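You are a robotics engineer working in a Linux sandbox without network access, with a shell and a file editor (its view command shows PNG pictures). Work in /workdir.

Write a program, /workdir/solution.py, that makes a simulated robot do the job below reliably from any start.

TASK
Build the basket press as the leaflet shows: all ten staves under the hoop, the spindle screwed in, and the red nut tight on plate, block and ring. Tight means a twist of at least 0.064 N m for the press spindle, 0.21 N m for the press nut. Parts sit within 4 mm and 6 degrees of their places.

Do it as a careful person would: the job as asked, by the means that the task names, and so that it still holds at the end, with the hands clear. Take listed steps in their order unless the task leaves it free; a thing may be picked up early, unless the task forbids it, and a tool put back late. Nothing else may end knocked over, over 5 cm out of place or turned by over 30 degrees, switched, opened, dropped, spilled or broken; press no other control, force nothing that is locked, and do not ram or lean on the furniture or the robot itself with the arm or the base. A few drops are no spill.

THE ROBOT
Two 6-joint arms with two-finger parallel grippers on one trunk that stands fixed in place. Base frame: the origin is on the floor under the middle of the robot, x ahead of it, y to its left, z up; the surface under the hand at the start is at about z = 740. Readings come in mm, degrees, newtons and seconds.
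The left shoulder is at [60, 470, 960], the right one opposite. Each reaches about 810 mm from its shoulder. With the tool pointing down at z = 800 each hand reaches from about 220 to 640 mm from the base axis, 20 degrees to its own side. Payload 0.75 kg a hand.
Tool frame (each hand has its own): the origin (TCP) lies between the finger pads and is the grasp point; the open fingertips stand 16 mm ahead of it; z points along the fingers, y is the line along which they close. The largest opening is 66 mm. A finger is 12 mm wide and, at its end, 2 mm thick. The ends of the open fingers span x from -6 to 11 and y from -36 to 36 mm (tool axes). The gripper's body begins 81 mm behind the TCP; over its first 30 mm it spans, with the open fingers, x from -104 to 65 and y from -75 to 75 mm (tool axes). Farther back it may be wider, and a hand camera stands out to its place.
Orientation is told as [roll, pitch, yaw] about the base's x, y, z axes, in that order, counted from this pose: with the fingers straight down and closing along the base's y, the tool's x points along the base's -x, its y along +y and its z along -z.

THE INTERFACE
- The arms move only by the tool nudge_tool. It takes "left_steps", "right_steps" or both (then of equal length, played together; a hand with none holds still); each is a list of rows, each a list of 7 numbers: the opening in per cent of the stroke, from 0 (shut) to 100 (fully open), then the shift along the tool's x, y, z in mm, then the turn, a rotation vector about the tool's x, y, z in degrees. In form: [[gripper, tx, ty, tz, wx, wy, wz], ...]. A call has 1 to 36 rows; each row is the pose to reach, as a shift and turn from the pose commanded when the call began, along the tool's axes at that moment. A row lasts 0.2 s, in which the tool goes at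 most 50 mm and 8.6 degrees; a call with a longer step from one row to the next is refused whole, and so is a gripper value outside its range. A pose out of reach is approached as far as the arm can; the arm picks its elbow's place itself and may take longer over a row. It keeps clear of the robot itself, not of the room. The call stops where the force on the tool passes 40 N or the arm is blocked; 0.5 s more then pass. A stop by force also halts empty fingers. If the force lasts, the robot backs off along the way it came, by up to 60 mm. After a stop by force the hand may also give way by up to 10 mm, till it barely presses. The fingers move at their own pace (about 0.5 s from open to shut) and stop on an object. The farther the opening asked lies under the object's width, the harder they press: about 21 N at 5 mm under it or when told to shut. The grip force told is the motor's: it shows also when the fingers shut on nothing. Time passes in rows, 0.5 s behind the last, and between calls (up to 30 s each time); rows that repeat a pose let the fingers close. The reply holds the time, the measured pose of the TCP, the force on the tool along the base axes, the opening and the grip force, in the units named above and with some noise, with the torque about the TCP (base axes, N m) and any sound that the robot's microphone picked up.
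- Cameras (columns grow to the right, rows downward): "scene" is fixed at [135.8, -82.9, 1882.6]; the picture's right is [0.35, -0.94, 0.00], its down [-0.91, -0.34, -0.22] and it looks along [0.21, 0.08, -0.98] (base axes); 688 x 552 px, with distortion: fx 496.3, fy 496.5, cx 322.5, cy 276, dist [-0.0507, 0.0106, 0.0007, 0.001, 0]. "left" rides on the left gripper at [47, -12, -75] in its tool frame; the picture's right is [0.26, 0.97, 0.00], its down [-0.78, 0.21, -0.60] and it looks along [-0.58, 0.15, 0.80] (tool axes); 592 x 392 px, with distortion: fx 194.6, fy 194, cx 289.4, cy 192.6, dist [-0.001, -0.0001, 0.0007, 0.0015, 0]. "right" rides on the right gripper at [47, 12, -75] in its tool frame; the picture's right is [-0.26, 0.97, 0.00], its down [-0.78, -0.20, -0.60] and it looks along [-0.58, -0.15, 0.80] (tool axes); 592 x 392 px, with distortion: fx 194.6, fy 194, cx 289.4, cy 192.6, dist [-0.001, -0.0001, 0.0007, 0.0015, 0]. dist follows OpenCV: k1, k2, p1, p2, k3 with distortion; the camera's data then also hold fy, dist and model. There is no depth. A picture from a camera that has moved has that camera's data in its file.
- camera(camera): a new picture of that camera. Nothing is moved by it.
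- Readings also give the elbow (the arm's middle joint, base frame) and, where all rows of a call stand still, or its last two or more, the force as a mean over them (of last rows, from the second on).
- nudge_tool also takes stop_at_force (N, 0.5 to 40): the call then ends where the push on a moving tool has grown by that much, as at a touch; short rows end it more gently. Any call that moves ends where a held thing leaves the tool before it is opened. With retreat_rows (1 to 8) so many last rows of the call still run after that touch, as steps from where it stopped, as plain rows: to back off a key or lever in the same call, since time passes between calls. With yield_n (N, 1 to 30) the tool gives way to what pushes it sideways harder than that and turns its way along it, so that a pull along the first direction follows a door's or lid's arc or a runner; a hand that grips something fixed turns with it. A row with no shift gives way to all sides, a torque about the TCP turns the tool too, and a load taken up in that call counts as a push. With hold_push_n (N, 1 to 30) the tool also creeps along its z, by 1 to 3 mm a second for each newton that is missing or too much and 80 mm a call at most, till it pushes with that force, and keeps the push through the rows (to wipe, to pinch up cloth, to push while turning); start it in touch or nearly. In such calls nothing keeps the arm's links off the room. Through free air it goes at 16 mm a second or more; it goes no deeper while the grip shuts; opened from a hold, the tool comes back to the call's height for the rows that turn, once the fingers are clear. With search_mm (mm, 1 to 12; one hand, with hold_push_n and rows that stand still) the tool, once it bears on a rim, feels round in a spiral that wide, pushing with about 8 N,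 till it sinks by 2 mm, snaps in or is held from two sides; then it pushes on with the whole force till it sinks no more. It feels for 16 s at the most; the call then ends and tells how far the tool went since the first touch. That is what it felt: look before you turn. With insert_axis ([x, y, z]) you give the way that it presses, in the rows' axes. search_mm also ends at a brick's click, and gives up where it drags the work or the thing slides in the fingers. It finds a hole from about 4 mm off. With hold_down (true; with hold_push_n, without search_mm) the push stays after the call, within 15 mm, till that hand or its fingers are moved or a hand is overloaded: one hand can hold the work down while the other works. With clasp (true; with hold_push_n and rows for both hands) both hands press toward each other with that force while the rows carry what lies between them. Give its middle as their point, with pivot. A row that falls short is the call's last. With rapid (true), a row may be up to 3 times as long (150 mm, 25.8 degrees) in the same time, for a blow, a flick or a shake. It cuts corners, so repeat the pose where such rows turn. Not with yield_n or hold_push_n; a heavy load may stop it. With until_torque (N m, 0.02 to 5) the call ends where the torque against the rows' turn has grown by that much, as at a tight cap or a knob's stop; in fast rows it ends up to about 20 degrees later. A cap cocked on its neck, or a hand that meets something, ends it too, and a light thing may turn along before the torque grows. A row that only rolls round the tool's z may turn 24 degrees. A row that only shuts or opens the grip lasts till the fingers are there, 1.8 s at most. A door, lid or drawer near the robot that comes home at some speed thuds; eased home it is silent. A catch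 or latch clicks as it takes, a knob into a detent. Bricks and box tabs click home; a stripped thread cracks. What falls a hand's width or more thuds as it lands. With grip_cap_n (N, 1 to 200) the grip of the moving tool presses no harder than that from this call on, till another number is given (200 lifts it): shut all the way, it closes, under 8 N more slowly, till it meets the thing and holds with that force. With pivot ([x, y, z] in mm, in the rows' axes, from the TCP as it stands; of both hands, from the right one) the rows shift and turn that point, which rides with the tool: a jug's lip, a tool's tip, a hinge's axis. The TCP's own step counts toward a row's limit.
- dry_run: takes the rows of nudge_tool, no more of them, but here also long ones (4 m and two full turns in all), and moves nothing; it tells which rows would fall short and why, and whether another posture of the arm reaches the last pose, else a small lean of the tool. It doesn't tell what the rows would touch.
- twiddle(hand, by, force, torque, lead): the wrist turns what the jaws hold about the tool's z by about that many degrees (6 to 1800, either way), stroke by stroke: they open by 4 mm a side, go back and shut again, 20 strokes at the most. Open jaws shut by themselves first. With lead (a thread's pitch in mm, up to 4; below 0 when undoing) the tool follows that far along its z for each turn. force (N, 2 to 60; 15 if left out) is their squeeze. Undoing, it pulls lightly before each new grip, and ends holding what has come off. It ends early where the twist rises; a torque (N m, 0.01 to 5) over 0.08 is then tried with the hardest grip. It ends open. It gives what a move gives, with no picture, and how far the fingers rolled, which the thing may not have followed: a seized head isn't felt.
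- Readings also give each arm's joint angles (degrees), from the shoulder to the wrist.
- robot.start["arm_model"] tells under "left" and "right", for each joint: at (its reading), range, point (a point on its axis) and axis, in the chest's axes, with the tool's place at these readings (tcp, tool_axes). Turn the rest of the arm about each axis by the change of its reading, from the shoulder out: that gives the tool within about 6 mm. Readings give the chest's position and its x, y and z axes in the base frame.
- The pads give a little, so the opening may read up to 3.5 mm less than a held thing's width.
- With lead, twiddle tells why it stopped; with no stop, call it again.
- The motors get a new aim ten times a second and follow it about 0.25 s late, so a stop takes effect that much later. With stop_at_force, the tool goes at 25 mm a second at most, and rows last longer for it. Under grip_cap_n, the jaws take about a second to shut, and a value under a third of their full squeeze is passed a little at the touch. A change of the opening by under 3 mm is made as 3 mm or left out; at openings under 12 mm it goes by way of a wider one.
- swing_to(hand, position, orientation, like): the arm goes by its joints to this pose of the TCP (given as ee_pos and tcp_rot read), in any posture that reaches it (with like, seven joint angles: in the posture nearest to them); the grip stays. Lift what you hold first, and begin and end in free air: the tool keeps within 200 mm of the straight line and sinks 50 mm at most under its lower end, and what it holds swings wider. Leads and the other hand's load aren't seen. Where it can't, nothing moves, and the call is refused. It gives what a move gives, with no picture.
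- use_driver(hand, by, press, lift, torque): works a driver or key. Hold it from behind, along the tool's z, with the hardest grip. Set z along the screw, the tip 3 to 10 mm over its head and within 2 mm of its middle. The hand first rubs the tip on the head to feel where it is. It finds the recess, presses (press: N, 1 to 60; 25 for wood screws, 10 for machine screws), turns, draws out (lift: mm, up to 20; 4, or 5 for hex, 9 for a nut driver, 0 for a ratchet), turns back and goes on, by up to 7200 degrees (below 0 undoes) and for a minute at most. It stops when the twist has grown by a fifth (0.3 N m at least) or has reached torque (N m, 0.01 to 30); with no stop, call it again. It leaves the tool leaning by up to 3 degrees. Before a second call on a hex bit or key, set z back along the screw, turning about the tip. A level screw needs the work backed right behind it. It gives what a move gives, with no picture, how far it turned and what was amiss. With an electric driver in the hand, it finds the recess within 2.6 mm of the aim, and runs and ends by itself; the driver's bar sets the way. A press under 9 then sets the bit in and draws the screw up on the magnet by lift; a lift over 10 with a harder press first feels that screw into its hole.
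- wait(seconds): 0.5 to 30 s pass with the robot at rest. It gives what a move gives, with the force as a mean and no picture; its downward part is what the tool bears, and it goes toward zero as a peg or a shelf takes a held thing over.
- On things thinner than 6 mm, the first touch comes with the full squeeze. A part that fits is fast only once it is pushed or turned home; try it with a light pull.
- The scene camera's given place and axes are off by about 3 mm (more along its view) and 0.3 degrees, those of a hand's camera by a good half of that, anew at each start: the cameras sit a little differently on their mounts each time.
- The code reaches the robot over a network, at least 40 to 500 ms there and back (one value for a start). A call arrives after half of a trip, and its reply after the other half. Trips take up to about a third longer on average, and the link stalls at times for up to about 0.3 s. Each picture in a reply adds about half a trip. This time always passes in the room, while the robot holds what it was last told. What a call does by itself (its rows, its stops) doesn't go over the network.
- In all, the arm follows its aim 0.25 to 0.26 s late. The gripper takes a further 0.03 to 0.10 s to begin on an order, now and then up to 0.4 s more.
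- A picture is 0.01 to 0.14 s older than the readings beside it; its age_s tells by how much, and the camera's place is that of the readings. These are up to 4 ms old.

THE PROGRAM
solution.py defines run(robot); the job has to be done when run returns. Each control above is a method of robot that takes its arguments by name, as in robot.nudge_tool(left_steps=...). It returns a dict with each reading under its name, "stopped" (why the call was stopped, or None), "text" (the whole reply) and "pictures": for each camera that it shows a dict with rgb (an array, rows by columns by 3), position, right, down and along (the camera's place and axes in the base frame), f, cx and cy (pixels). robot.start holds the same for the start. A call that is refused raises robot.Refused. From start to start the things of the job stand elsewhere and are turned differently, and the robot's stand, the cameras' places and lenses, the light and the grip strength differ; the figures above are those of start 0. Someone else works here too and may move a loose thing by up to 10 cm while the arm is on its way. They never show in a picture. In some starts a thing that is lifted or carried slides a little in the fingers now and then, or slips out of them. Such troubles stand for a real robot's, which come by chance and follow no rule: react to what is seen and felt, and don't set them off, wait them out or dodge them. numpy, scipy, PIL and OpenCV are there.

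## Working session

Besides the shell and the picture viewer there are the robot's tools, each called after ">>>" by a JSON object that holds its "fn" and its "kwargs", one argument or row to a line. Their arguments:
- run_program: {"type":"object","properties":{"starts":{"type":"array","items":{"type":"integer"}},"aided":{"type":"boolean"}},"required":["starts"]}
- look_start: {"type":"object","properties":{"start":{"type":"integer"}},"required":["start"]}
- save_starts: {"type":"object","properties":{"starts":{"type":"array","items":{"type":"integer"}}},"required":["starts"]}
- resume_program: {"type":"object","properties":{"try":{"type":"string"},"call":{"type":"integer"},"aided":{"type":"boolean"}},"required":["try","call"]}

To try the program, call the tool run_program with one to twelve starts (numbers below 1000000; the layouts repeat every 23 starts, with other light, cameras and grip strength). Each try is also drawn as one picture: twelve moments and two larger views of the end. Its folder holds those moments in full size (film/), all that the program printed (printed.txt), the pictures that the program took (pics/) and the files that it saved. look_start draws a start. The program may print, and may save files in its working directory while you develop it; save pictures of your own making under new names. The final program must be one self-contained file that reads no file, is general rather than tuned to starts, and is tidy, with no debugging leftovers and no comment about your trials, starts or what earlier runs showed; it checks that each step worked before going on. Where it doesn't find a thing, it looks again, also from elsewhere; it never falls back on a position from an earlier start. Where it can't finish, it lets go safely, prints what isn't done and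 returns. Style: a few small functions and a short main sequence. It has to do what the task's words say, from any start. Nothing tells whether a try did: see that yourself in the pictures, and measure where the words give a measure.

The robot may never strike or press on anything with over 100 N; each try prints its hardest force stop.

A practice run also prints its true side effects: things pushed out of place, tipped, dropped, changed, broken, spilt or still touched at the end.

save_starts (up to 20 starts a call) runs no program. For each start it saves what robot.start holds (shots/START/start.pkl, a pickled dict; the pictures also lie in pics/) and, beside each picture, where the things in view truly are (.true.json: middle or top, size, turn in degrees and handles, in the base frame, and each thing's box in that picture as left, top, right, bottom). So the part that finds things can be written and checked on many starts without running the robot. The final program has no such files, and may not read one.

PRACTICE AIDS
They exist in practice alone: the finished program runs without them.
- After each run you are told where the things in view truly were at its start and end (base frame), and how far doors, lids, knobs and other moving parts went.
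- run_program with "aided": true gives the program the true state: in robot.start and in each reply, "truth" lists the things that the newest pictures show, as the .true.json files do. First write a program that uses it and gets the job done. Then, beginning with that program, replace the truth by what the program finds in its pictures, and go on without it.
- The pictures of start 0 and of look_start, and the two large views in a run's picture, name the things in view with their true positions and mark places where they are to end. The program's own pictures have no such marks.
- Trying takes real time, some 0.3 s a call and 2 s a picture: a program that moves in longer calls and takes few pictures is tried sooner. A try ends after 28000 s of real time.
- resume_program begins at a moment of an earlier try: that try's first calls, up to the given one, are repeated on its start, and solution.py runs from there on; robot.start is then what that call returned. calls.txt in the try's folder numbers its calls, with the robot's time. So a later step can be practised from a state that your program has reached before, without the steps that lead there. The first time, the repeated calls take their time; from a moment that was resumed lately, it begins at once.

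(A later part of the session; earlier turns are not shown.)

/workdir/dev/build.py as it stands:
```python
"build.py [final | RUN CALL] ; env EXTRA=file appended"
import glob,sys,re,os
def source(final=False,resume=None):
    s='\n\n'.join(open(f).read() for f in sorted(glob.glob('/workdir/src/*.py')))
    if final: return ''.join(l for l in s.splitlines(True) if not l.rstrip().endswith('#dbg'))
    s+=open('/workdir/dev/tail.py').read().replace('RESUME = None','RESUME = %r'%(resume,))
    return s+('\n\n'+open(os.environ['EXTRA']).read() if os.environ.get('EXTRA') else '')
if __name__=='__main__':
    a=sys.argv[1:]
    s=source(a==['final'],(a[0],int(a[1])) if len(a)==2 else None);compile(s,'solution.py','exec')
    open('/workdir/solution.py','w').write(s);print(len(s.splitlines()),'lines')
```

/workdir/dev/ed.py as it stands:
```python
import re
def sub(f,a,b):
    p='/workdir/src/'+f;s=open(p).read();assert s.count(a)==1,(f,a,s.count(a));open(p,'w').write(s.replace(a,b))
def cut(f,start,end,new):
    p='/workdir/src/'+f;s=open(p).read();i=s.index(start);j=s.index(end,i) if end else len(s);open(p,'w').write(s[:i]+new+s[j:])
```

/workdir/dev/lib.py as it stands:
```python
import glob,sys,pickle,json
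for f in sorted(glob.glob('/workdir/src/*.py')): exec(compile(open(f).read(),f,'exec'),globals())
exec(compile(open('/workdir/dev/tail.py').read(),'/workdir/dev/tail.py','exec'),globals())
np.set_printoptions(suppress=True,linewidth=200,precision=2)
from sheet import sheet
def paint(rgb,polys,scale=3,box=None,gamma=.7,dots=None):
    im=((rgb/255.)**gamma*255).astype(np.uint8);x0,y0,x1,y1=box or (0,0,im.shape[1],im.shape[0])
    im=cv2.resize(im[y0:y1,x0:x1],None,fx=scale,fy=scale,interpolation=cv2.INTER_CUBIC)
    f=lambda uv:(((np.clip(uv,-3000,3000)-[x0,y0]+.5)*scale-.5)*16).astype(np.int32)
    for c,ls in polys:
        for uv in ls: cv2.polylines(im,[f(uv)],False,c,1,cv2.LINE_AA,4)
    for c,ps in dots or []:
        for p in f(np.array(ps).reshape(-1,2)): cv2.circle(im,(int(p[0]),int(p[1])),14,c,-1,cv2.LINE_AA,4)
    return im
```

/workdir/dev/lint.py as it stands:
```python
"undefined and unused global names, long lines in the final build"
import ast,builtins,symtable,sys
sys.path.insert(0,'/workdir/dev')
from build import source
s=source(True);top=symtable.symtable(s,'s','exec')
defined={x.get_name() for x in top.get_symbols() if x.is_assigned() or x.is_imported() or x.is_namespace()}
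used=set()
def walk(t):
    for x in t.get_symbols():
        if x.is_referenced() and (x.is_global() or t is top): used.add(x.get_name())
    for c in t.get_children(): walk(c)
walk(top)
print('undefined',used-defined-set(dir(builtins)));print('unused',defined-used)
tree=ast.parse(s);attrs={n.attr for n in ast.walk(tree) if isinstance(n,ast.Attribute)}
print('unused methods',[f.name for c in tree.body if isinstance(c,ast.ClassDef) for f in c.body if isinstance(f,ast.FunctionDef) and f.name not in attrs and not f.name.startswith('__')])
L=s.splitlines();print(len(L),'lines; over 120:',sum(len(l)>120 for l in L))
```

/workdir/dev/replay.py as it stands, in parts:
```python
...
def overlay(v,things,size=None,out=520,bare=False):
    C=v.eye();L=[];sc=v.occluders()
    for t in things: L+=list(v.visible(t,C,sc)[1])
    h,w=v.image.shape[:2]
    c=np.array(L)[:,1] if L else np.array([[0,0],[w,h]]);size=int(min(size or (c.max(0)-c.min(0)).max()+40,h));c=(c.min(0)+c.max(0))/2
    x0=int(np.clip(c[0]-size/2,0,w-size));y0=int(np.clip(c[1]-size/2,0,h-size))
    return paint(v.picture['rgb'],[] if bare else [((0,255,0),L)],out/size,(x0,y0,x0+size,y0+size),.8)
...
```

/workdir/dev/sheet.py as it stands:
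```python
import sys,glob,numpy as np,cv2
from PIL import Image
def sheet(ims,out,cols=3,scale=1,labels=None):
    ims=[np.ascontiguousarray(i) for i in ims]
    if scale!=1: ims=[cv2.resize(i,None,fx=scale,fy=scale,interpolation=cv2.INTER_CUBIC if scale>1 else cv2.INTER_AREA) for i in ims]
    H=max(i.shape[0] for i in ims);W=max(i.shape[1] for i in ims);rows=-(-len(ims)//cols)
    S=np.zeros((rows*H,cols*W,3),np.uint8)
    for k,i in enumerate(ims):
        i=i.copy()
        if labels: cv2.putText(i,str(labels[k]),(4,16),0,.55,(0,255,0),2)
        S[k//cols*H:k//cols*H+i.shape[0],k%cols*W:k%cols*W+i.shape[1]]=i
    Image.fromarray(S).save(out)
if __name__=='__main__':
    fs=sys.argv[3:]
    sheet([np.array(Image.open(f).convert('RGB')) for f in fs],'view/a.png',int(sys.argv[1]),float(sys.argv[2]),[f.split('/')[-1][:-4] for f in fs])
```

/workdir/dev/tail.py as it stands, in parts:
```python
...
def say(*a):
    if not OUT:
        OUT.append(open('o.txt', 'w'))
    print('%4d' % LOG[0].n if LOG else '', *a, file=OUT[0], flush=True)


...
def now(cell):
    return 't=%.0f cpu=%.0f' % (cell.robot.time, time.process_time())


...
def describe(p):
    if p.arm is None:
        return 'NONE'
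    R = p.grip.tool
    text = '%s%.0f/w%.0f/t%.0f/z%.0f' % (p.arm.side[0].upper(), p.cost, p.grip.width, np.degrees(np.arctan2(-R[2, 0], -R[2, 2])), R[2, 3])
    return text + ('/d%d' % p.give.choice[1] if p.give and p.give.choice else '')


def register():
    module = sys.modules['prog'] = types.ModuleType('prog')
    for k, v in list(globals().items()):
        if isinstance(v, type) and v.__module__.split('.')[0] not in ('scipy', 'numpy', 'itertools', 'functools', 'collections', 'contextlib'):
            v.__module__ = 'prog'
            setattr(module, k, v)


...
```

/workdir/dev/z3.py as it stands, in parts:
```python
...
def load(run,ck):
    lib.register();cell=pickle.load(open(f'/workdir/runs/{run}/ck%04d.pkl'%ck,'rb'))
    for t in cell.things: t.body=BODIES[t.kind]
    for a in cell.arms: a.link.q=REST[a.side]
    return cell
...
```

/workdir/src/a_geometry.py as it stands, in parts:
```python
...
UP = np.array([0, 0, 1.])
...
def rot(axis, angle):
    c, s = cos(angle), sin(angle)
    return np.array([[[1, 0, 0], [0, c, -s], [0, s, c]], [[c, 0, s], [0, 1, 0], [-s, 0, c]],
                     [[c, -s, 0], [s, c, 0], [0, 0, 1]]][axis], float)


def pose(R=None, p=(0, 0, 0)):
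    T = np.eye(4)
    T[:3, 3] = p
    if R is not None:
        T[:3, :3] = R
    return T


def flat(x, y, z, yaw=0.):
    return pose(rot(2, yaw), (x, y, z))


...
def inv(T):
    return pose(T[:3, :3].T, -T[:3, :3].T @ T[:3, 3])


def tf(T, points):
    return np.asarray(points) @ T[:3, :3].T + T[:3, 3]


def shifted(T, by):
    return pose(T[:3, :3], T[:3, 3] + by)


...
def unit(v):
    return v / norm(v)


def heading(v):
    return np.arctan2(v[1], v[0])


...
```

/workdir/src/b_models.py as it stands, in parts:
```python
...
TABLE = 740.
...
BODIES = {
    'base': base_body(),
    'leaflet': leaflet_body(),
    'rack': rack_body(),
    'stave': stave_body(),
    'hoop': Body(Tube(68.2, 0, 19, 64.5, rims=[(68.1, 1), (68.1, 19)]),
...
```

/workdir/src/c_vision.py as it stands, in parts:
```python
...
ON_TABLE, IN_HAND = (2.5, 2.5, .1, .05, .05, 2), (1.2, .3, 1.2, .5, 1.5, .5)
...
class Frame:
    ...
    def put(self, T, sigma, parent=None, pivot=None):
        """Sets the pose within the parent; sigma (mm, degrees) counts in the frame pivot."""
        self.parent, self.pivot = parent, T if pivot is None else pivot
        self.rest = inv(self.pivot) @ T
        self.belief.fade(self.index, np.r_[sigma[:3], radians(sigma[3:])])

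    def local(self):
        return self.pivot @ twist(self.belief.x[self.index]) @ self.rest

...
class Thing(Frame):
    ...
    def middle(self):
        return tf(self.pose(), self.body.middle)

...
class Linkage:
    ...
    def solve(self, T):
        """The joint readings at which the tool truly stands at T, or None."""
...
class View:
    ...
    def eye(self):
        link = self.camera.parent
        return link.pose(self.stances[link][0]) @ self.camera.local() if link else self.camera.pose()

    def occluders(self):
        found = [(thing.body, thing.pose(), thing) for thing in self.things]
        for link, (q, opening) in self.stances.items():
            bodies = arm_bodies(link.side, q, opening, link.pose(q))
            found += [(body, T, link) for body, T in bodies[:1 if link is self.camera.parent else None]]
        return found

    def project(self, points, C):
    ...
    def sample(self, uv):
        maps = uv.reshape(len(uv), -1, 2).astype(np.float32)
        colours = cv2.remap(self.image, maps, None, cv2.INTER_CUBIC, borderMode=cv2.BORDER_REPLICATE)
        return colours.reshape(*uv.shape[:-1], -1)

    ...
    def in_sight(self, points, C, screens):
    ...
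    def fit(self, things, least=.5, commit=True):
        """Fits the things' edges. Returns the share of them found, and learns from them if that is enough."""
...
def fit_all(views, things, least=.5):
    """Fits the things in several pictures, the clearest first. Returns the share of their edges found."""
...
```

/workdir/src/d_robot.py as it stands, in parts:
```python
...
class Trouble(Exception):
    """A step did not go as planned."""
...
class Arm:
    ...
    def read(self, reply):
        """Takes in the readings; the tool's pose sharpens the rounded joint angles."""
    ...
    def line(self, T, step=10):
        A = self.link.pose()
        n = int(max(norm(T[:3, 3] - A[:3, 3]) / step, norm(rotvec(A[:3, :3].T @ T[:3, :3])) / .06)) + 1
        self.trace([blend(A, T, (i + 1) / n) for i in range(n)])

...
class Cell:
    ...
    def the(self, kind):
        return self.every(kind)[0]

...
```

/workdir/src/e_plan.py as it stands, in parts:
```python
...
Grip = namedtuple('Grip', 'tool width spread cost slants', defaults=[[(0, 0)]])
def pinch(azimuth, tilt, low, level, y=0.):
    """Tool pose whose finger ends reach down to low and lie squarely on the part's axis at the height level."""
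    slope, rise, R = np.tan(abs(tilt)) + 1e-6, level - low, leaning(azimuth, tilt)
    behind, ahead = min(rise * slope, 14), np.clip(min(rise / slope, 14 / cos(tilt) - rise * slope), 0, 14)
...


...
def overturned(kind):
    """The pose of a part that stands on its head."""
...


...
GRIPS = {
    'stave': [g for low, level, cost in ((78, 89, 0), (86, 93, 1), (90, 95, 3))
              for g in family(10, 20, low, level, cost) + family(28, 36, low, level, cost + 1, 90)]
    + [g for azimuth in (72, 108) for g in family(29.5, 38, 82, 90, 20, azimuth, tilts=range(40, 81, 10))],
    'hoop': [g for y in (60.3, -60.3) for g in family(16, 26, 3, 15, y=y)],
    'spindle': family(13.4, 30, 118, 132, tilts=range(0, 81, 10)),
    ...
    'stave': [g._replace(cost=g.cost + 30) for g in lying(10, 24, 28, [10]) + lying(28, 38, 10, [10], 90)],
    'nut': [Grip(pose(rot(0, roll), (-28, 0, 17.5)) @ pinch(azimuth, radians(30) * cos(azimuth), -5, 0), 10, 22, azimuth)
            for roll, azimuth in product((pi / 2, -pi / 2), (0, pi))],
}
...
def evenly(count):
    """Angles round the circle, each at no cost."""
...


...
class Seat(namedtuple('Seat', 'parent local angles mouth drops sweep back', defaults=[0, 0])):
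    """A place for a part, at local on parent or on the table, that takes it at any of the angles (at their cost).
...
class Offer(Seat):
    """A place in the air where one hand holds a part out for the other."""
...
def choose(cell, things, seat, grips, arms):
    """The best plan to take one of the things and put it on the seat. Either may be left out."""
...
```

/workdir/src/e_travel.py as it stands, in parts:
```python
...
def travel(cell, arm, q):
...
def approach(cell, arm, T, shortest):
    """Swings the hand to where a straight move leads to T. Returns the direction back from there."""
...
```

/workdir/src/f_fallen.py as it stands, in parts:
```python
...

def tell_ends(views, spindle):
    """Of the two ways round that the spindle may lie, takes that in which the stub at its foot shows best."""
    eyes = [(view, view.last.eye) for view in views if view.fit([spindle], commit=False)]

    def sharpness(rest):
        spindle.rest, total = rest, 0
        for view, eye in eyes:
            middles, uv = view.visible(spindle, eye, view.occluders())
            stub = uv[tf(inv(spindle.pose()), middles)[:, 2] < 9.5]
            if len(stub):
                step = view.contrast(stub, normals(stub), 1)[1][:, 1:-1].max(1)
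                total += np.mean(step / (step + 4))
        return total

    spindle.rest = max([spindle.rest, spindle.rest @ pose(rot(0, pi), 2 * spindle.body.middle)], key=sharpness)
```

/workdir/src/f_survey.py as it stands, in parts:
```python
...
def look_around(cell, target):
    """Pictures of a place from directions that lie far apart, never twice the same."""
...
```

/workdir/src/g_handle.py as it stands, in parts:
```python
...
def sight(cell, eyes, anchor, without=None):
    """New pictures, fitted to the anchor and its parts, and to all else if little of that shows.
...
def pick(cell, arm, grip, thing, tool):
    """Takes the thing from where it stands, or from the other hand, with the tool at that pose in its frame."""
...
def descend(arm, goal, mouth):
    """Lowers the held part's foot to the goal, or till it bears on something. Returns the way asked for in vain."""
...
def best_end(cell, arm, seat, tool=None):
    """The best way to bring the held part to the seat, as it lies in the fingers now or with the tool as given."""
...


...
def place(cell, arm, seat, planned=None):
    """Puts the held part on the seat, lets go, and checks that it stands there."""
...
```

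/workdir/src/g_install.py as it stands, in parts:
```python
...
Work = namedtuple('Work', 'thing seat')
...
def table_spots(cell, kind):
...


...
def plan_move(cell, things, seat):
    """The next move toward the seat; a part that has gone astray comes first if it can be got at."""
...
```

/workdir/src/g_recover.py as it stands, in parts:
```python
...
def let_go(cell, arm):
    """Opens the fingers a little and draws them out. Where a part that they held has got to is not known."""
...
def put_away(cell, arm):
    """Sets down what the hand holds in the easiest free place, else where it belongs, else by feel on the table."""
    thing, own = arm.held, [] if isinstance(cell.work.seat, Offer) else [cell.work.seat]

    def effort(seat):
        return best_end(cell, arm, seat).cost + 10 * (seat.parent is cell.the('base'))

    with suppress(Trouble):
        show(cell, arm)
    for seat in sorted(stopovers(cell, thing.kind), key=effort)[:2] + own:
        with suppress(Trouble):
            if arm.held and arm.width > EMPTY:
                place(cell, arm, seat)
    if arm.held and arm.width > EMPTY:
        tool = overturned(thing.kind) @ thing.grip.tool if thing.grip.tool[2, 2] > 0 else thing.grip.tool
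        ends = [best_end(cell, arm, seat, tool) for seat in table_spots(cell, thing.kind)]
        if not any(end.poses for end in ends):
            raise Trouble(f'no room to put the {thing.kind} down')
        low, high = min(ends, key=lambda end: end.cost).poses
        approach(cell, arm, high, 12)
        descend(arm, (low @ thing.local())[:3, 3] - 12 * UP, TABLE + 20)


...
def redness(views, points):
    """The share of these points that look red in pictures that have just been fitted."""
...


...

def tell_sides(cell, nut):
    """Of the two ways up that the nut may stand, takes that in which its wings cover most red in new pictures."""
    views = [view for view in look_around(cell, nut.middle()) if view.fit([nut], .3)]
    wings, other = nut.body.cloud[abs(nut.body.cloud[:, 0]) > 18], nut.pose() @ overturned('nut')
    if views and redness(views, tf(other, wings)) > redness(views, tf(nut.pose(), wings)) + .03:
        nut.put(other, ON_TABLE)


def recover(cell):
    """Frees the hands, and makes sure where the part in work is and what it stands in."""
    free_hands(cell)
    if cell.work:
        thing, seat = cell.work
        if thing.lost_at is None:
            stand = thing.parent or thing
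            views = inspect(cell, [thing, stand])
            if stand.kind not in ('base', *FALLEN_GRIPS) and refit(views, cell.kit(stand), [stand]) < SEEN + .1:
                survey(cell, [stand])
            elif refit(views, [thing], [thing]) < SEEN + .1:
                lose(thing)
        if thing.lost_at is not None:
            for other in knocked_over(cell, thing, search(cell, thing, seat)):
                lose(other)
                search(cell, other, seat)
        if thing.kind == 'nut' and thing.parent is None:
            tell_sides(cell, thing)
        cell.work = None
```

View /workdir/view/a.png

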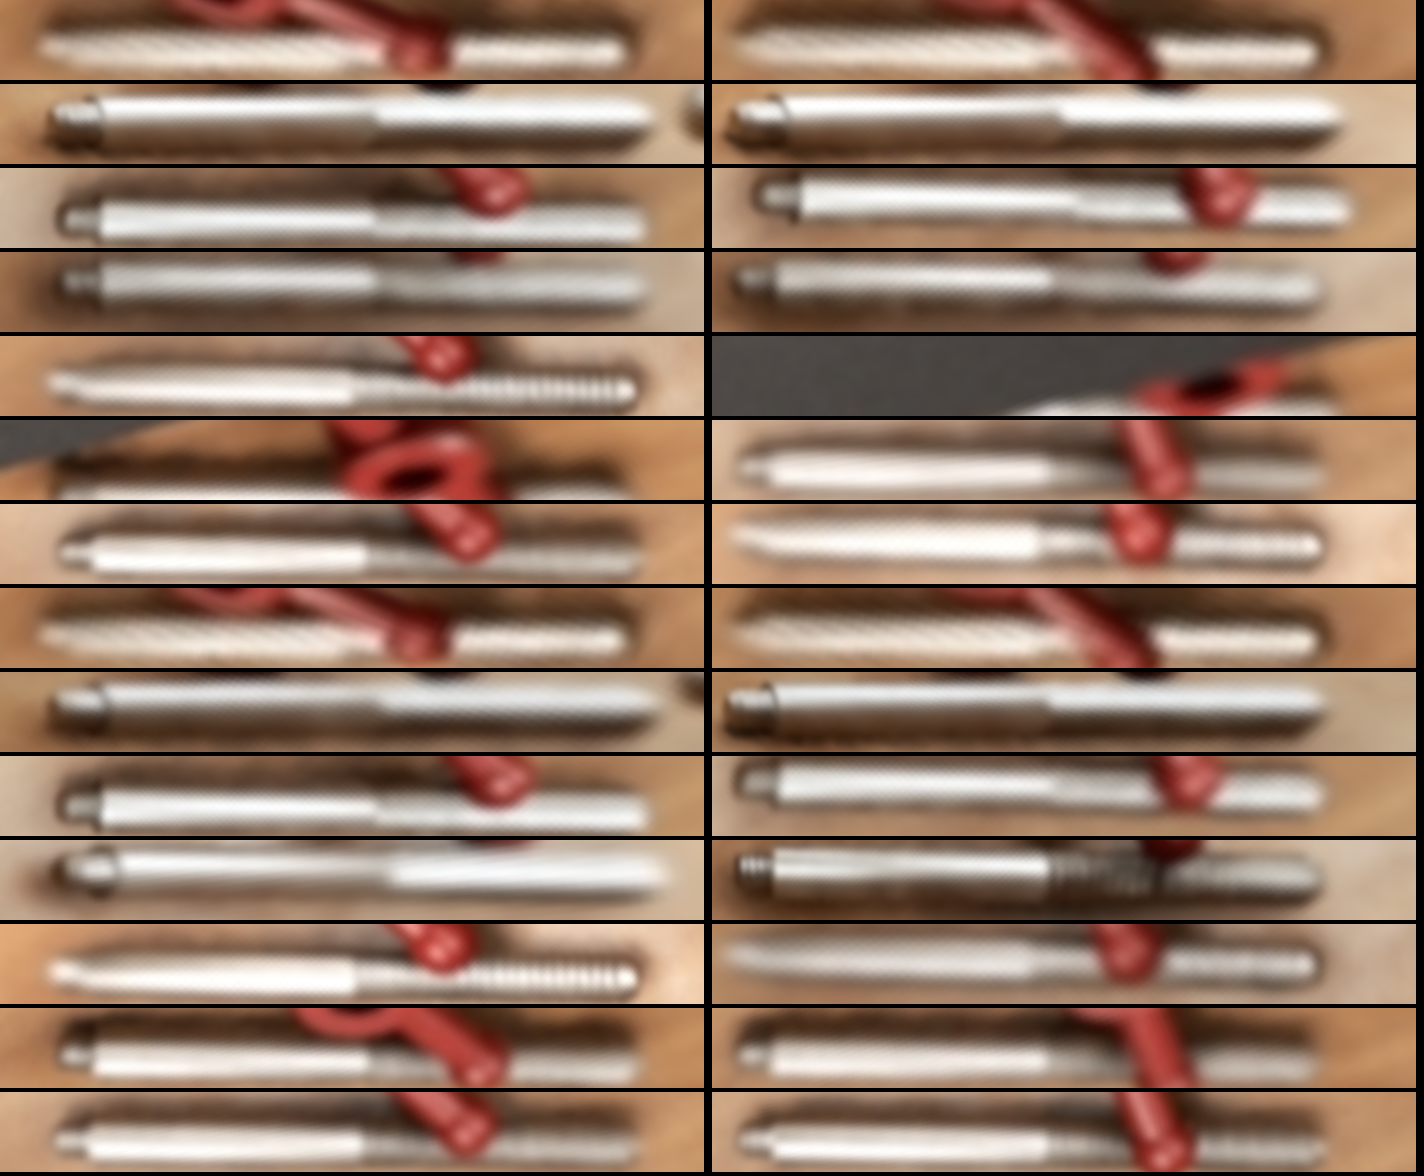

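```bash
cd /workdir; export OMP_NUM_THREADS=1 OPENBLAS_NUM_THREADS=1; grep -n "import" src/a_geometry.py; cat > dev/z10.py <<'E'
import lib,sys
from lib import *
from scipy.ndimage import maximum_filter1d, gaussian_filter1d
lib.register(); lib.say=lambda *a:None
def steps(views,sp,mode):
    T,z,out=sp.pose(),np.arange(-20,167),[]
    for v in views:
        if not v.fit([sp],commit=False): continue
        C=v.last.eye if mode else v.eye()
        side=unit(np.cross(T[:3,2],C[:3,3]-sp.middle()))
        P=T[:3,3]+z[:,None,None]*T[:3,2]+np.arange(-4,5)[:,None]*side
        strip=v.sample(v.project(P,C))
        g=norm(np.gradient(strip,axis=0),axis=2).mean(1)
        g=g/(g+12)*v.in_sight(P[:,4],C,[s for s in v.occluders() if s[2] is not sp])
        out.append(g)
    return np.mean(out,0)
for name in sys.argv[1:]:
    cell,views=pickle.load(open(f'/tmp/spindle_{name}.pkl','rb'))[:2]
    for t in cell.things: t.body=BODIES[t.kind]
    sp=cell.the('spindle')
    for vs in (views,views[:7],views[7:]):
      for mode in (0,1):
        g=steps(vs,sp,mode);res=[]
        if vs is views and mode: print(np.round(g[5:45]*100).astype(int),np.round(g[-45:-5]*100).astype(int))
        for p in (g,g[::-1]):
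            p2=maximum_filter1d(p,3)
            sc=[p2[s+np.array([0,9,146])].sum()+p2[s+73]-1*p[s+14:s+66].mean() for s in range(5,36)]
            res.append('%.2f@%d'%(max(sc),np.argmax(sc)-15))
        print(name,len(vs),mode,*res)
E
python3 dev/z10.py 188 188b 188c 045_start62
```

```text
7:from collections import defaultdict, namedtuple
8:from contextlib import suppress
9:from copy import copy
10:from functools import lru_cache
11:from itertools import islice, pairwise, product
13:import cv2
14:import numpy as np
15:from numpy import cos, pi, radians, sin
16:from numpy.linalg import norm
17:from scipy.fft import fft2, ifft2
18:from scipy.ndimage import gaussian_filter
19:from scipy.optimize import least_squares
20:from scipy.spatial import ConvexHull
21:from scipy.spatial.transform import Rotation
188 14 0 1.72@1 1.48@-7
[12 13 13 12 13 16 16 17 18 20 23 29 39 46 51 54 53 46 40 35 32 32 36 41 47 50 45 33 24 17 14 18 18 17 15 13 13 14 14 13] [17 18 18 20 20 19 17 17 16 14 14 14 16 16 16 18 18 19 21 29 38 45 53 55 57 53 45 41 37 33 28 24 22 19 17 16 14 14 10  9]
188 14 1 1.77@2 1.47@-6
188 7 0 1.70@1 1.49@-6
188 7 1 1.69@2 1.47@-7
188 7 0 1.82@1 1.49@-7
188 7 1 1.88@1 1.51@-2
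188b 14 0 1.56@1 1.37@-1
[18 18 19 20 22 23 23 25 29 32 38 44 51 55 55 51 51 50 41 35 36 34 35 37 41 42 39 36 25 21 19 19 16 14 14 14 14 14 13 12] [13 15 17 16 16 17 14 15 14 15 15 16 16 19 17 17 26 28 33 33 42 46 51 53 54 51 46 35 29 25 21 19 17 10 11 10  9  8  8  7]
188b 14 1 1.56@0 1.37@-2
188b 7 0 1.54@1 1.36@-1
188b 7 1 1.59@0 1.36@-2
188b 7 0 1.59@1 1.39@-1
188b 7 1 1.57@-1 1.38@-2
188c 14 0 1.63@-6 1.42@3
[23 28 34 40 46 49 48 48 46 40 34 34 34 37 40 44 44 40 30 25 18 20 18 19 18 16 15 14 13 13 12 13 13 13 13 12 12 13 13 13] [11 13 11 16 15 18 17 18 18 19 23 33 41 49 52 51 50 50 47 40 33 27 23 20 18 15 13 11 11 11 12 13 12 11 10 10 10 10 11 11]
188c 14 1 1.64@-7 1.42@3
188c 7 0 1.52@-6 1.42@3
188c 7 1 1.47@-7 1.36@3
188c 7 0 1.76@-6 1.48@5
188c 7 1 1.85@-7 1.55@5
045_start62 14 0 1.53@-1 1.26@1
[11 12 12 13 14 16 19 21 21 20 27 34 39 45 49 47 39 36 32 30 30 30 30 34 35 31 21 17 17 13 13 13 11 10 10  9 10 10 10 10] [19 21 25 19 22 23 19 22 18 18 21 20 22 21 18 20 24 27 26 28 32 40 45 46 40 36 29 20 16 15 14 14 14 15 16 15 13 14 15 15]
045_start62 14 1 1.45@0 1.24@0
045_start62 7 0 1.58@-1 1.28@1
045_start62 7 1 1.47@-1 1.21@0
045_start62 7 0 1.50@-1 1.28@2
045_start62 7 1 1.45@0 1.26@0
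```

```bash
cd /workdir; export OMP_NUM_THREADS=1 OPENBLAS_NUM_THREADS=1; cp -r src /tmp/src_bak_18; cat > /tmp/e1.py <<'E'
import sys; sys.path.insert(0,'dev')
from ed import *
s=open('src/f_fallen.py').read()
s=s[:s.index('def tell_ends')]+'''def tell_ends(views, spindle):
    """Takes the spindle to lie that way round, and so far along, that its ends and shoulders fall on steps of colour."""
    T, steps = spindle.pose(), 0
    axis = tf(T, np.outer(range(-12, 159), UP))
    for view in views:
        eye, screens = view.eye(), [screen for screen in view.occluders() if screen[2] is not spindle]
        strip = axis[:, None] + np.outer(range(-4, 5), unit(np.cross(T[:3, 2], eye[:3, 3] - T[:3, 3])))
        step = norm(np.gradient(view.sample(view.project(strip, eye)), axis=0), axis=2).mean(1)
        steps += step / (step + 12) * view.in_sight(axis, eye, screens)

    def match(way, shift):
        profile = steps[::way][shift + 12:]
        return profile[[0, 9, 73, 146]].sum() - profile[14:66].mean()

    way, shift = max(product((1, -1), range(-12, 13)), key=lambda choice: match(*choice))
    say('  ends', way, shift, [max(match(w, s) for s in range(-12, 13)) for w in (1, -1)])  #dbg
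    spindle.rest = spindle.rest @ (overturned('spindle') if way < 0 else np.eye(4)) @ pose(p=shift * UP)
'''
open('src/f_fallen.py','w').write(s)
s=open('src/g_recover.py').read()
a,b=s.index('def tell_sides'),s.index('def recover')
s=s[:a]+'''def tell_sides(cell, nut):
    """Finds out in new pictures which way up the nut stands, or how it lies on its side."""
    views, spot = look_around(cell, nut.middle()), flat(*nut.middle()[:2], TABLE, heading(nut.pose()[:3, 0]))
    sides = [pose(rot(1, radians(lean)) @ rot(0, roll), 15 * UP) @ pose(p=-15 * UP)
             for lean, roll in product((0, 9, -9), (pi / 2, -pi / 2))]
    belief, x, P = cell.belief, cell.belief.x, cell.belief.P

    def merit(T):
        belief.x, belief.P = x, P
        nut.put(spot @ T, ON_TABLE, None, spot)
        share, seen = fit_all(views, [nut]), [view for view in views if view.fit([nut], 1)]
        say('  side', T[2, :3], share, seen and redness(seen, tf(nut.pose(), nut.body.cloud)))  #dbg
        return share + .03 * (T[2, 2] > .9) + (redness(seen, tf(nut.pose(), nut.body.cloud)) if seen else 0)

    merit(max([np.eye(4), overturned('nut'), *sides], key=merit))


'''+s[b:]
open('src/g_recover.py','w').write(s)
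sub('g_recover.py',"min(ends, key=lambda end: end.cost).poses","min((end for end in ends if end.poses), key=lambda end: end.cost + abs(end.poses[0][1, 3]) / 15).poses")
E
python3 /tmp/e1.py; grep -n "abs(end.poses" -B8 -A4 src/g_recover.py; awk 'length>120 && !/#dbg/ {print FILENAME": "FNR}' src/*; grep -n "def heading" -A4 src/a_geometry.py; grep -n "class Body" -A22 src/a_geometry.py
```

```text
34-        with suppress(Trouble):
35-            if arm.held and arm.width > EMPTY:
36-                place(cell, arm, seat)
37-    if arm.held and arm.width > EMPTY:
38-        tool = overturned(thing.kind) @ thing.grip.tool if thing.grip.tool[2, 2] > 0 else thing.grip.tool
39-        ends = [best_end(cell, arm, seat, tool) for seat in table_spots(cell, thing.kind)]
40-        if not any(end.poses for end in ends):
41-            raise Trouble(f'no room to put the {thing.kind} down')
42:        low, high = min((end for end in ends if end.poses), key=lambda end: end.cost + abs(end.poses[0][1, 3]) / 15).poses
43-        approach(cell, arm, high, 12)
44-        descend(arm, (low @ thing.local())[:3, 3] - 12 * UP, TABLE + 20)
45-
46-
src/e_plan.py: 175
src/f_fallen.py: 114
src/g_recover.py: 42
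77:def heading(v):
78-    return np.arctan2(v[1], v[0])
79-
80-
81-def blend(A, B, s):
214:class Body:
215-    """Solids that move as one."""
216-
217-    def __init__(self, *solids):
218-        self.solids = solids
219-        self.cloud = np.vstack([s.cloud for s in solids])
220-        self.low, self.high = self.cloud.min(0), self.cloud.max(0)
221-        self.middle, self.radius = (self.low + self.high) / 2, norm(self.high - self.low) / 2
222-
223-    def distance(self, points, limit):
224-        points = points[((points > self.low - limit) & (points < self.high + limit)).all(1)]
225-        return min(limit, *(s.distance(points).min() for s in self.solids)) if len(points) else limit
```

```bash
cd /workdir; export OMP_NUM_THREADS=1 OPENBLAS_NUM_THREADS=1; cat > /tmp/e2.py <<'E'
import sys; sys.path.insert(0,'dev')
from ed import *
sub('g_recover.py',"""        ends = [best_end(cell, arm, seat, tool) for seat in table_spots(cell, thing.kind)]
        if not any(end.poses for end in ends):
            raise Trouble(f'no room to put the {thing.kind} down')
        low, high = min((end for end in ends if end.poses), key=lambda end: end.cost + abs(end.poses[0][1, 3]) / 15).poses
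""","""        ends = [end for seat in table_spots(cell, thing.kind) if (end := best_end(cell, arm, seat, tool)).poses]
        if not ends:
            raise Trouble(f'no room to put the {thing.kind} down')
        low, high = min(ends, key=lambda end: end.cost + abs(end.poses[0][1, 3]) / 15).poses      # it may roll
""")
sub('f_fallen.py','"""Takes the spindle to lie that way round, and so far along, that its ends and shoulders fall on steps of colour."""','"""Takes the spindle to lie that way round, and so far along, that its shoulders and ends show best."""')
sub('g_recover.py',"""    sides = [pose(rot(1, radians(lean)) @ rot(0, roll), 15 * UP) @ pose(p=-15 * UP)
""","""    sides = [spot @ pose(rot(1, radians(lean)) @ rot(0, roll), 15 * UP) @ pose(p=-15 * UP)
""")
sub('g_recover.py',"nut.put(spot @ T, ON_TABLE, None, spot)","nut.put(T, ON_TABLE, None, spot)")
sub('g_recover.py',"merit(max([np.eye(4), overturned('nut'), *sides], key=merit))","merit(max([nut.pose(), spot, spot @ overturned('nut'), *sides], key=merit))")
sub('e_plan.py',"""    'nut': [Grip(pose(rot(0, roll), (-28, 0, 17.5)) @ pinch(azimuth, radians(30) * cos(azimuth), -5, 0), 10, 22, azimuth)
            for roll, azimuth in product((pi / 2, -pi / 2), (0, pi))],""","""    'nut': [Grip(pose(rot(0, roll), (-28, 0, 17.5)) @ pinch(turn, radians(30) * cos(turn), -5, 0), 10, 22, turn)
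            for roll, turn in product((pi / 2, -pi / 2), (0, pi))],""")
E
python3 /tmp/e2.py; python3 dev/lint.py; cat > dev/z11.py <<'E'
import lib,sys
from lib import *
from replay import overlay
lib.register(); lib.say=lambda *a:None
ims=[]
for name in '187a 187b 187c 187d 055_start10 057_start114 057_start117 060_start138 067_start148 067_start152'.split():
    cell,views=pickle.load(open(f'/tmp/nut_{name}.pkl','rb'))
    for t in cell.things: t.body=BODIES[t.kind]
    lib.look_around=lambda *a:views
    nut=cell.the('nut');tell_sides(cell,nut);print(name,nut.pose()[:3,2].round(2),nut.pose()[:3,0].round(2),nut.middle().round(1))
    if name[0]=='1': ims+=[overlay(v,[nut],out=300) for v in views[1:]]
sheet(ims,'/workdir/view/a.png',6)
for name in '188 188b 188c 045_start62'.split():
  for flip in (0,1):
    cell,views=pickle.load(open(f'/tmp/spindle_{name}.pkl','rb'))[:2]
    for t in cell.things: t.body=BODIES[t.kind]
    sp=cell.the('spindle');T=sp.pose()
    if flip: sp.rest=sp.rest@overturned('spindle')
    out=[]
    for vs in (views,views[:7],views[7:]):
        rest=sp.rest;tell_ends(vs,sp);D=inv(T)@sp.pose();out.append((round(D[2,2]),D[:3,3].round(1).tolist()));sp.rest=rest
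    print(name,flip,out)
E
python3 dev/z11.py
cat > dev/x_side.py <<'E'
DONE, HOME = [], {}


def spoil(cell):
    thing = cell.the('nut')
    if DONE:
        seat = min(table_spots(cell, 'nut')[:6] or [HOME['nut']], key=lambda s: max(choose(cell, [], s, GRIPS['nut'], [a]).cost for a in cell.arms))
        for _ in range(3):
            plan, end = plan_move(cell, [thing], seat)
            say('plan', describe(plan), end is HIGH_OFFER, thing.pose()[2, :3], now(cell))
            cell.work = Work(thing, end)
            pick(cell, plan.arm, plan.grip, *plan.take.choice)
            if isinstance(end, Offer):
                travel(cell, plan.arm, plan.arm.link.solve(plan.give.poses[0]))
                continue
            place(cell, plan.arm, end, plan.give.choice)
            cell.work = None
            if end is seat:
                return
    HOME['nut'] = Seat(None, flat(*thing.pose()[:2, 3], TABLE), evenly(24), 0, (1,))
    spots, best = table_spots(cell, 'nut')[:2] + [HOME['nut']], None
    for s, spot, a in product((1, -1), spots, radians(range(0, 360, 45))):
        grips = [Grip(pose(rot(0, s * radians(42)), (-28, 0, 17.5)) @ pinch(turn, radians(20) * cos(turn), -5, 0), 10, 20, 0) for turn in (0, pi)]
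        offer = Offer(None, spot.local @ flat(0, 0, 20, a) @ pose(rot(0, -s * pi / 2)) @ pose(p=(0, 0, -15)), {0: 0}, 0, (0,))
        plan = choose(cell, [thing], offer, grips, cell.arms)
        if plan.arm and (best is None or plan.cost < best[0].cost):
            best = plan, offer
        if best and best[0].cost < 8:
            break
    if best is None:
        return
    plan, offer = best
    arm, cell.work = plan.arm, Work(thing, HOME['nut'])
    pick(cell, arm, plan.grip, *plan.take.choice)
    approach(cell, arm, offer.pose() @ inv(thing.local()), 20)
    sight(cell, [arm], None)
    arm.line(shifted(offer.pose(), 8 * UP) @ inv(thing.local()))
    descend(arm, offer.pose()[:3, 3] - 8 * UP, TABLE + 20)
    say('INJECT', thing.middle(), thing.pose()[2, :3])
    DONE.append(1)
    let_go(cell, arm)
    raise Trouble('injected')


STEPS = {'finding the parts': find_parts, 'nut': spoil}
E
EXTRA=dev/x_side.py python3 dev/build.py
```

```text
undefined set()
unused {'run'}
unused methods []
2476 lines; over 120: 0
187a [ 0.76 -0.65 -0.  ] [0.65 0.75 0.16] [417.8  28.6 755. ]
187b [ 0.59 -0.81 -0.  ] [0.81 0.59 0.  ] [362.  -65.3 755. ]
187c [0.32 0.95 0.  ] [-0.93  0.32 -0.16] [ 307.3 -142.9  755. ]
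187d [0.5  0.86 0.  ] [-0.85  0.5  -0.16] [ 310.2 -143.4  755. ]
055_start10 [ 0.  0. -1.] [-0.38  0.93  0.  ] [319.8 156.2 753. ]
057_start114 [-0. -0.  1.] [0.89 0.46 0.  ] [386.4 112.7 753.1]
057_start117 [-0. -0.  1.] [0.16 0.99 0.  ] [329.4 138.6 753. ]
060_start138 [-0.  0.  1.] [ 0.66  0.75 -0.  ] [332.5  92.  753. ]
067_start148 [-0. -0. -1.] [-0.05  1.   -0.  ] [237.1 202.6 753. ]
067_start152 [-0.  0.  1.] [ 0.25  0.97 -0.  ] [338.6 235.7 753. ]
188 0 [(1, [0.0, -0.0, 1.0]), (1, [0.0, 0.0, 0.0]), (1, [0.0, -0.0, 2.0])]
188 1 [(1, [0.0, -0.0, 1.0]), (1, [0.0, -0.0, -0.0]), (1, [0.0, -0.0, 2.0])]
188b 0 [(1, [0.0, 0.0, 0.0]), (1, [0.0, 0.0, 0.0]), (1, [0.0, 0.0, 0.0])]
188b 1 [(1, [0.0, 0.0, 0.0]), (1, [0.0, 0.0, 0.0]), (1, [0.0, 0.0, 0.0])]
188c 0 [(1, [0.0, 0.0, -7.0]), (1, [0.0, 0.0, -7.0]), (1, [0.0, 0.0, -7.0])]
188c 1 [(1, [0.0, 0.0, -7.0]), (1, [0.0, 0.0, -7.0]), (1, [0.0, 0.0, -7.0])]
045_start62 0 [(1, [0.0, 0.0, -1.0]), (1, [0.0, 0.0, -2.0]), (1, [0.0, 0.0, -1.0])]
045_start62 1 [(1, [0.0, -0.0, -1.0]), (1, [0.0, -0.0, -2.0]), (1, [0.0, -0.0, -1.0])]
2688 lines
```

View /workdir/view/a.png

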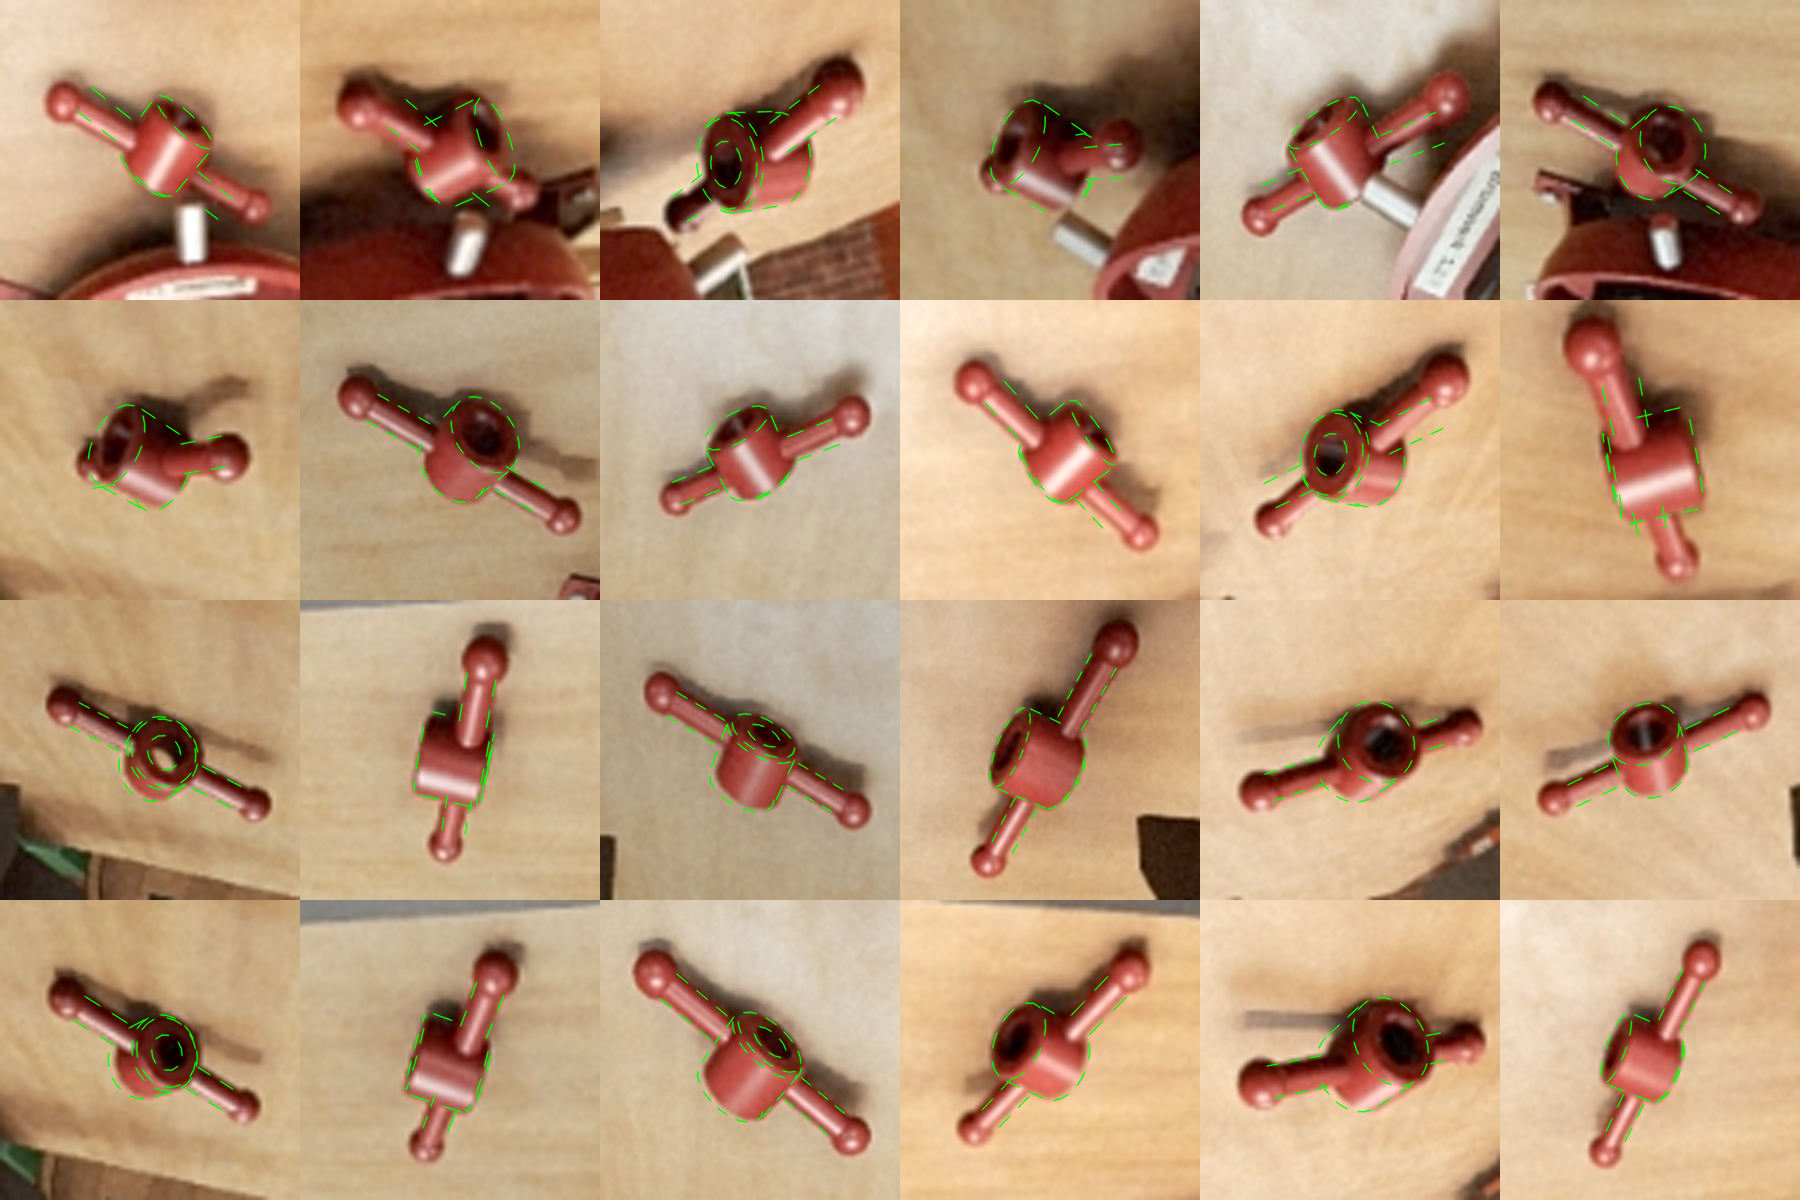

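```bash
cd /workdir; export OMP_NUM_THREADS=1 OPENBLAS_NUM_THREADS=1; cat > dev/z12.py <<'E'
import lib,sys,time
from lib import *
lib.register(); lib.say=lambda *a:None
rng=np.random.default_rng(1);R={}
for name in '187a 187b 187c 187d 055_start10 057_start114 057_start117 060_start138 067_start148 067_start152'.split():
    cell,views=pickle.load(open(f'/tmp/nut_{name}.pkl','rb'))
    for t in cell.things: t.body=BODIES[t.kind]
    nut=cell.the('nut'); b=cell.belief; x,P=b.x,b.P; T0=nut.pose()
    wings=nut.body.cloud[abs(nut.body.cloud[:,0])>18]
    for k in range(2):
        spot=flat(*(T0[:2,3]+k*rng.normal(size=2)),TABLE,heading(T0[:3,0]))
        H=[spot,spot@overturned('nut')]+[spot@pose(rot(1,radians(lean))@rot(0,roll),15*UP)@pose(p=-15*UP) for roll,lean in product((pi/2,-pi/2),(0,9,-9))]
        out=[]
        for T in H:
            b.x,b.P=x,P;nut.put(T,ON_TABLE,None,spot)
            share=fit_all(views,[nut]);vs=[v for v in views if v.fit([nut],1)]
            r=[redness(vs,tf(nut.pose(),nut.body.cloud)),redness(vs,tf(nut.pose(),wings)),redness(vs,tf(nut.pose()@overturned('nut'),wings))]
            out.append([share,*r])
        R[name,k]=np.array(out)
        print(name,k,' | '.join('%.2f %.2f %.2f %.2f'%tuple(o) for o in out),flush=True)
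pickle.dump(R,open('/tmp/z12.pkl','wb'))
E
python3 dev/z12.py
```

```text
187a 0 0.48 0.80 0.69 0.72 | 0.43 0.83 0.74 0.74 | 0.52 0.83 0.76 0.69 | 0.55 0.80 0.68 0.62 | 0.51 0.86 0.82 0.71 | 0.54 0.79 0.66 0.74 | 0.51 0.76 0.61 0.67 | 0.50 0.80 0.68 0.79
187a 1 0.45 0.81 0.70 0.73 | 0.46 0.83 0.74 0.73 | 0.53 0.84 0.77 0.70 | 0.62 0.80 0.68 0.62 | 0.52 0.84 0.79 0.68 | 0.54 0.79 0.66 0.74 | 0.49 0.76 0.61 0.67 | 0.51 0.79 0.67 0.77
187b 0 0.51 0.78 0.66 0.61 | 0.46 0.74 0.59 0.65 | 0.60 0.78 0.67 0.57 | 0.60 0.73 0.57 0.53 | 0.55 0.80 0.69 0.59 | 0.51 0.73 0.56 0.66 | 0.55 0.72 0.55 0.57 | 0.43 0.75 0.61 0.68
187b 1 0.49 0.77 0.65 0.62 | 0.44 0.74 0.58 0.66 | 0.61 0.78 0.67 0.58 | 0.56 0.73 0.58 0.54 | 0.54 0.80 0.70 0.59 | 0.50 0.72 0.55 0.65 | 0.55 0.71 0.54 0.58 | 0.47 0.75 0.60 0.69
187c 0 0.48 0.77 0.63 0.62 | 0.45 0.76 0.61 0.63 | 0.55 0.79 0.66 0.52 | 0.66 0.87 0.81 0.57 | 0.57 0.72 0.50 0.39 | 0.49 0.72 0.52 0.66 | 0.55 0.76 0.59 0.78 | 0.54 0.65 0.38 0.49
187c 1 0.48 0.76 0.63 0.62 | 0.48 0.76 0.61 0.63 | 0.54 0.79 0.66 0.52 | 0.65 0.87 0.80 0.58 | 0.59 0.72 0.50 0.39 | 0.48 0.73 0.52 0.65 | 0.54 0.76 0.59 0.78 | 0.54 0.66 0.38 0.49
187d 0 0.42 0.77 0.66 0.65 | 0.51 0.76 0.61 0.59 | 0.60 0.80 0.68 0.53 | 0.68 0.86 0.81 0.57 | 0.64 0.73 0.54 0.43 | 0.48 0.72 0.52 0.67 | 0.52 0.72 0.53 0.75 | 0.52 0.67 0.43 0.54
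187d 1 0.42 0.78 0.67 0.67 | 0.48 0.75 0.60 0.61 | 0.58 0.80 0.68 0.53 | 0.68 0.86 0.81 0.57 | 0.64 0.73 0.53 0.44 | 0.50 0.73 0.54 0.67 | 0.52 0.75 0.58 0.81 | 0.49 0.67 0.43 0.53
055_start10 0 0.62 0.83 0.70 0.87 | 0.70 0.93 0.90 0.70 | 0.44 0.83 0.78 0.61 | 0.46 0.80 0.69 0.63 | 0.43 0.82 0.74 0.61 | 0.48 0.84 0.80 0.60 | 0.52 0.80 0.69 0.67 | 0.44 0.82 0.73 0.66
055_start10 1 0.60 0.82 0.70 0.87 | 0.72 0.92 0.90 0.70 | 0.40 0.85 0.81 0.62 | 0.43 0.80 0.70 0.63 | 0.43 0.81 0.72 0.62 | 0.48 0.83 0.78 0.60 | 0.48 0.80 0.68 0.67 | 0.41 0.81 0.71 0.64
057_start114 0 0.60 0.85 0.82 0.70 | 0.61 0.78 0.68 0.83 | 0.47 0.79 0.73 0.69 | 0.40 0.76 0.65 0.70 | 0.44 0.78 0.70 0.59 | 0.47 0.77 0.67 0.75 | 0.41 0.78 0.70 0.61 | 0.42 0.77 0.71 0.61
057_start114 1 0.63 0.85 0.82 0.70 | 0.60 0.78 0.70 0.83 | 0.49 0.80 0.73 0.69 | 0.41 0.78 0.70 0.68 | 0.42 0.79 0.72 0.61 | 0.44 0.77 0.67 0.73 | 0.43 0.78 0.68 0.65 | 0.42 0.77 0.69 0.62
057_start117 0 0.70 0.87 0.84 0.82 | 0.57 0.85 0.82 0.83 | 0.43 0.83 0.82 0.71 | 0.44 0.78 0.70 0.69 | 0.43 0.74 0.66 0.74 | 0.41 0.80 0.82 0.55 | 0.44 0.78 0.70 0.72 | 0.45 0.78 0.71 0.73
057_start117 1 0.71 0.86 0.84 0.82 | 0.58 0.85 0.82 0.83 | 0.47 0.81 0.75 0.73 | 0.45 0.81 0.78 0.59 | 0.39 0.75 0.66 0.73 | 0.44 0.81 0.80 0.63 | 0.42 0.78 0.72 0.70 | 0.43 0.76 0.67 0.67
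060_start138 0 0.72 0.90 0.88 0.87 | 0.57 0.89 0.87 0.87 | 0.52 0.87 0.85 0.89 | 0.43 0.84 0.80 0.83 | 0.48 0.86 0.83 0.82 | 0.46 0.87 0.88 0.75 | 0.45 0.83 0.84 0.61 | 0.44 0.86 0.85 0.69
060_start138 1 0.71 0.90 0.89 0.87 | 0.60 0.89 0.87 0.86 | 0.48 0.86 0.83 0.88 | 0.42 0.84 0.78 0.83 | 0.42 0.86 0.82 0.83 | 0.43 0.88 0.88 0.83 | 0.38 0.83 0.83 0.61 | 0.39 0.85 0.84 0.69
067_start148 0 0.71 0.78 0.83 0.81 | 0.65 0.78 0.82 0.83 | 0.41 0.70 0.75 0.72 | 0.50 0.70 0.73 0.66 | 0.45 0.66 0.68 0.67 | 0.41 0.57 0.60 0.62 | 0.41 0.68 0.71 0.61 | 0.41 0.65 0.64 0.70
067_start148 1 0.59 0.79 0.83 0.81 | 0.52 0.78 0.81 0.83 | 0.38 0.70 0.74 0.71 | 0.44 0.47 0.45 0.61 | 0.40 0.66 0.68 0.66 | 0.40 0.69 0.72 0.74 | 0.39 0.68 0.70 0.62 | 0.42 0.65 0.64 0.71
067_start152 0 0.66 0.87 0.89 0.86 | 0.61 0.85 0.85 0.83 | 0.50 0.79 0.79 0.71 | 0.43 0.79 0.77 0.73 | 0.46 0.76 0.69 0.71 | 0.43 0.79 0.79 0.66 | 0.40 0.77 0.72 0.78 | 0.47 0.75 0.70 0.69
067_start152 1 0.67 0.87 0.89 0.86 | 0.64 0.85 0.84 0.82 | 0.47 0.80 0.80 0.70 | 0.45 0.79 0.78 0.72 | 0.44 0.76 0.69 0.69 | 0.46 0.78 0.77 0.67 | 0.43 0.77 0.74 0.74 | 0.47 0.75 0.70 0.69
```

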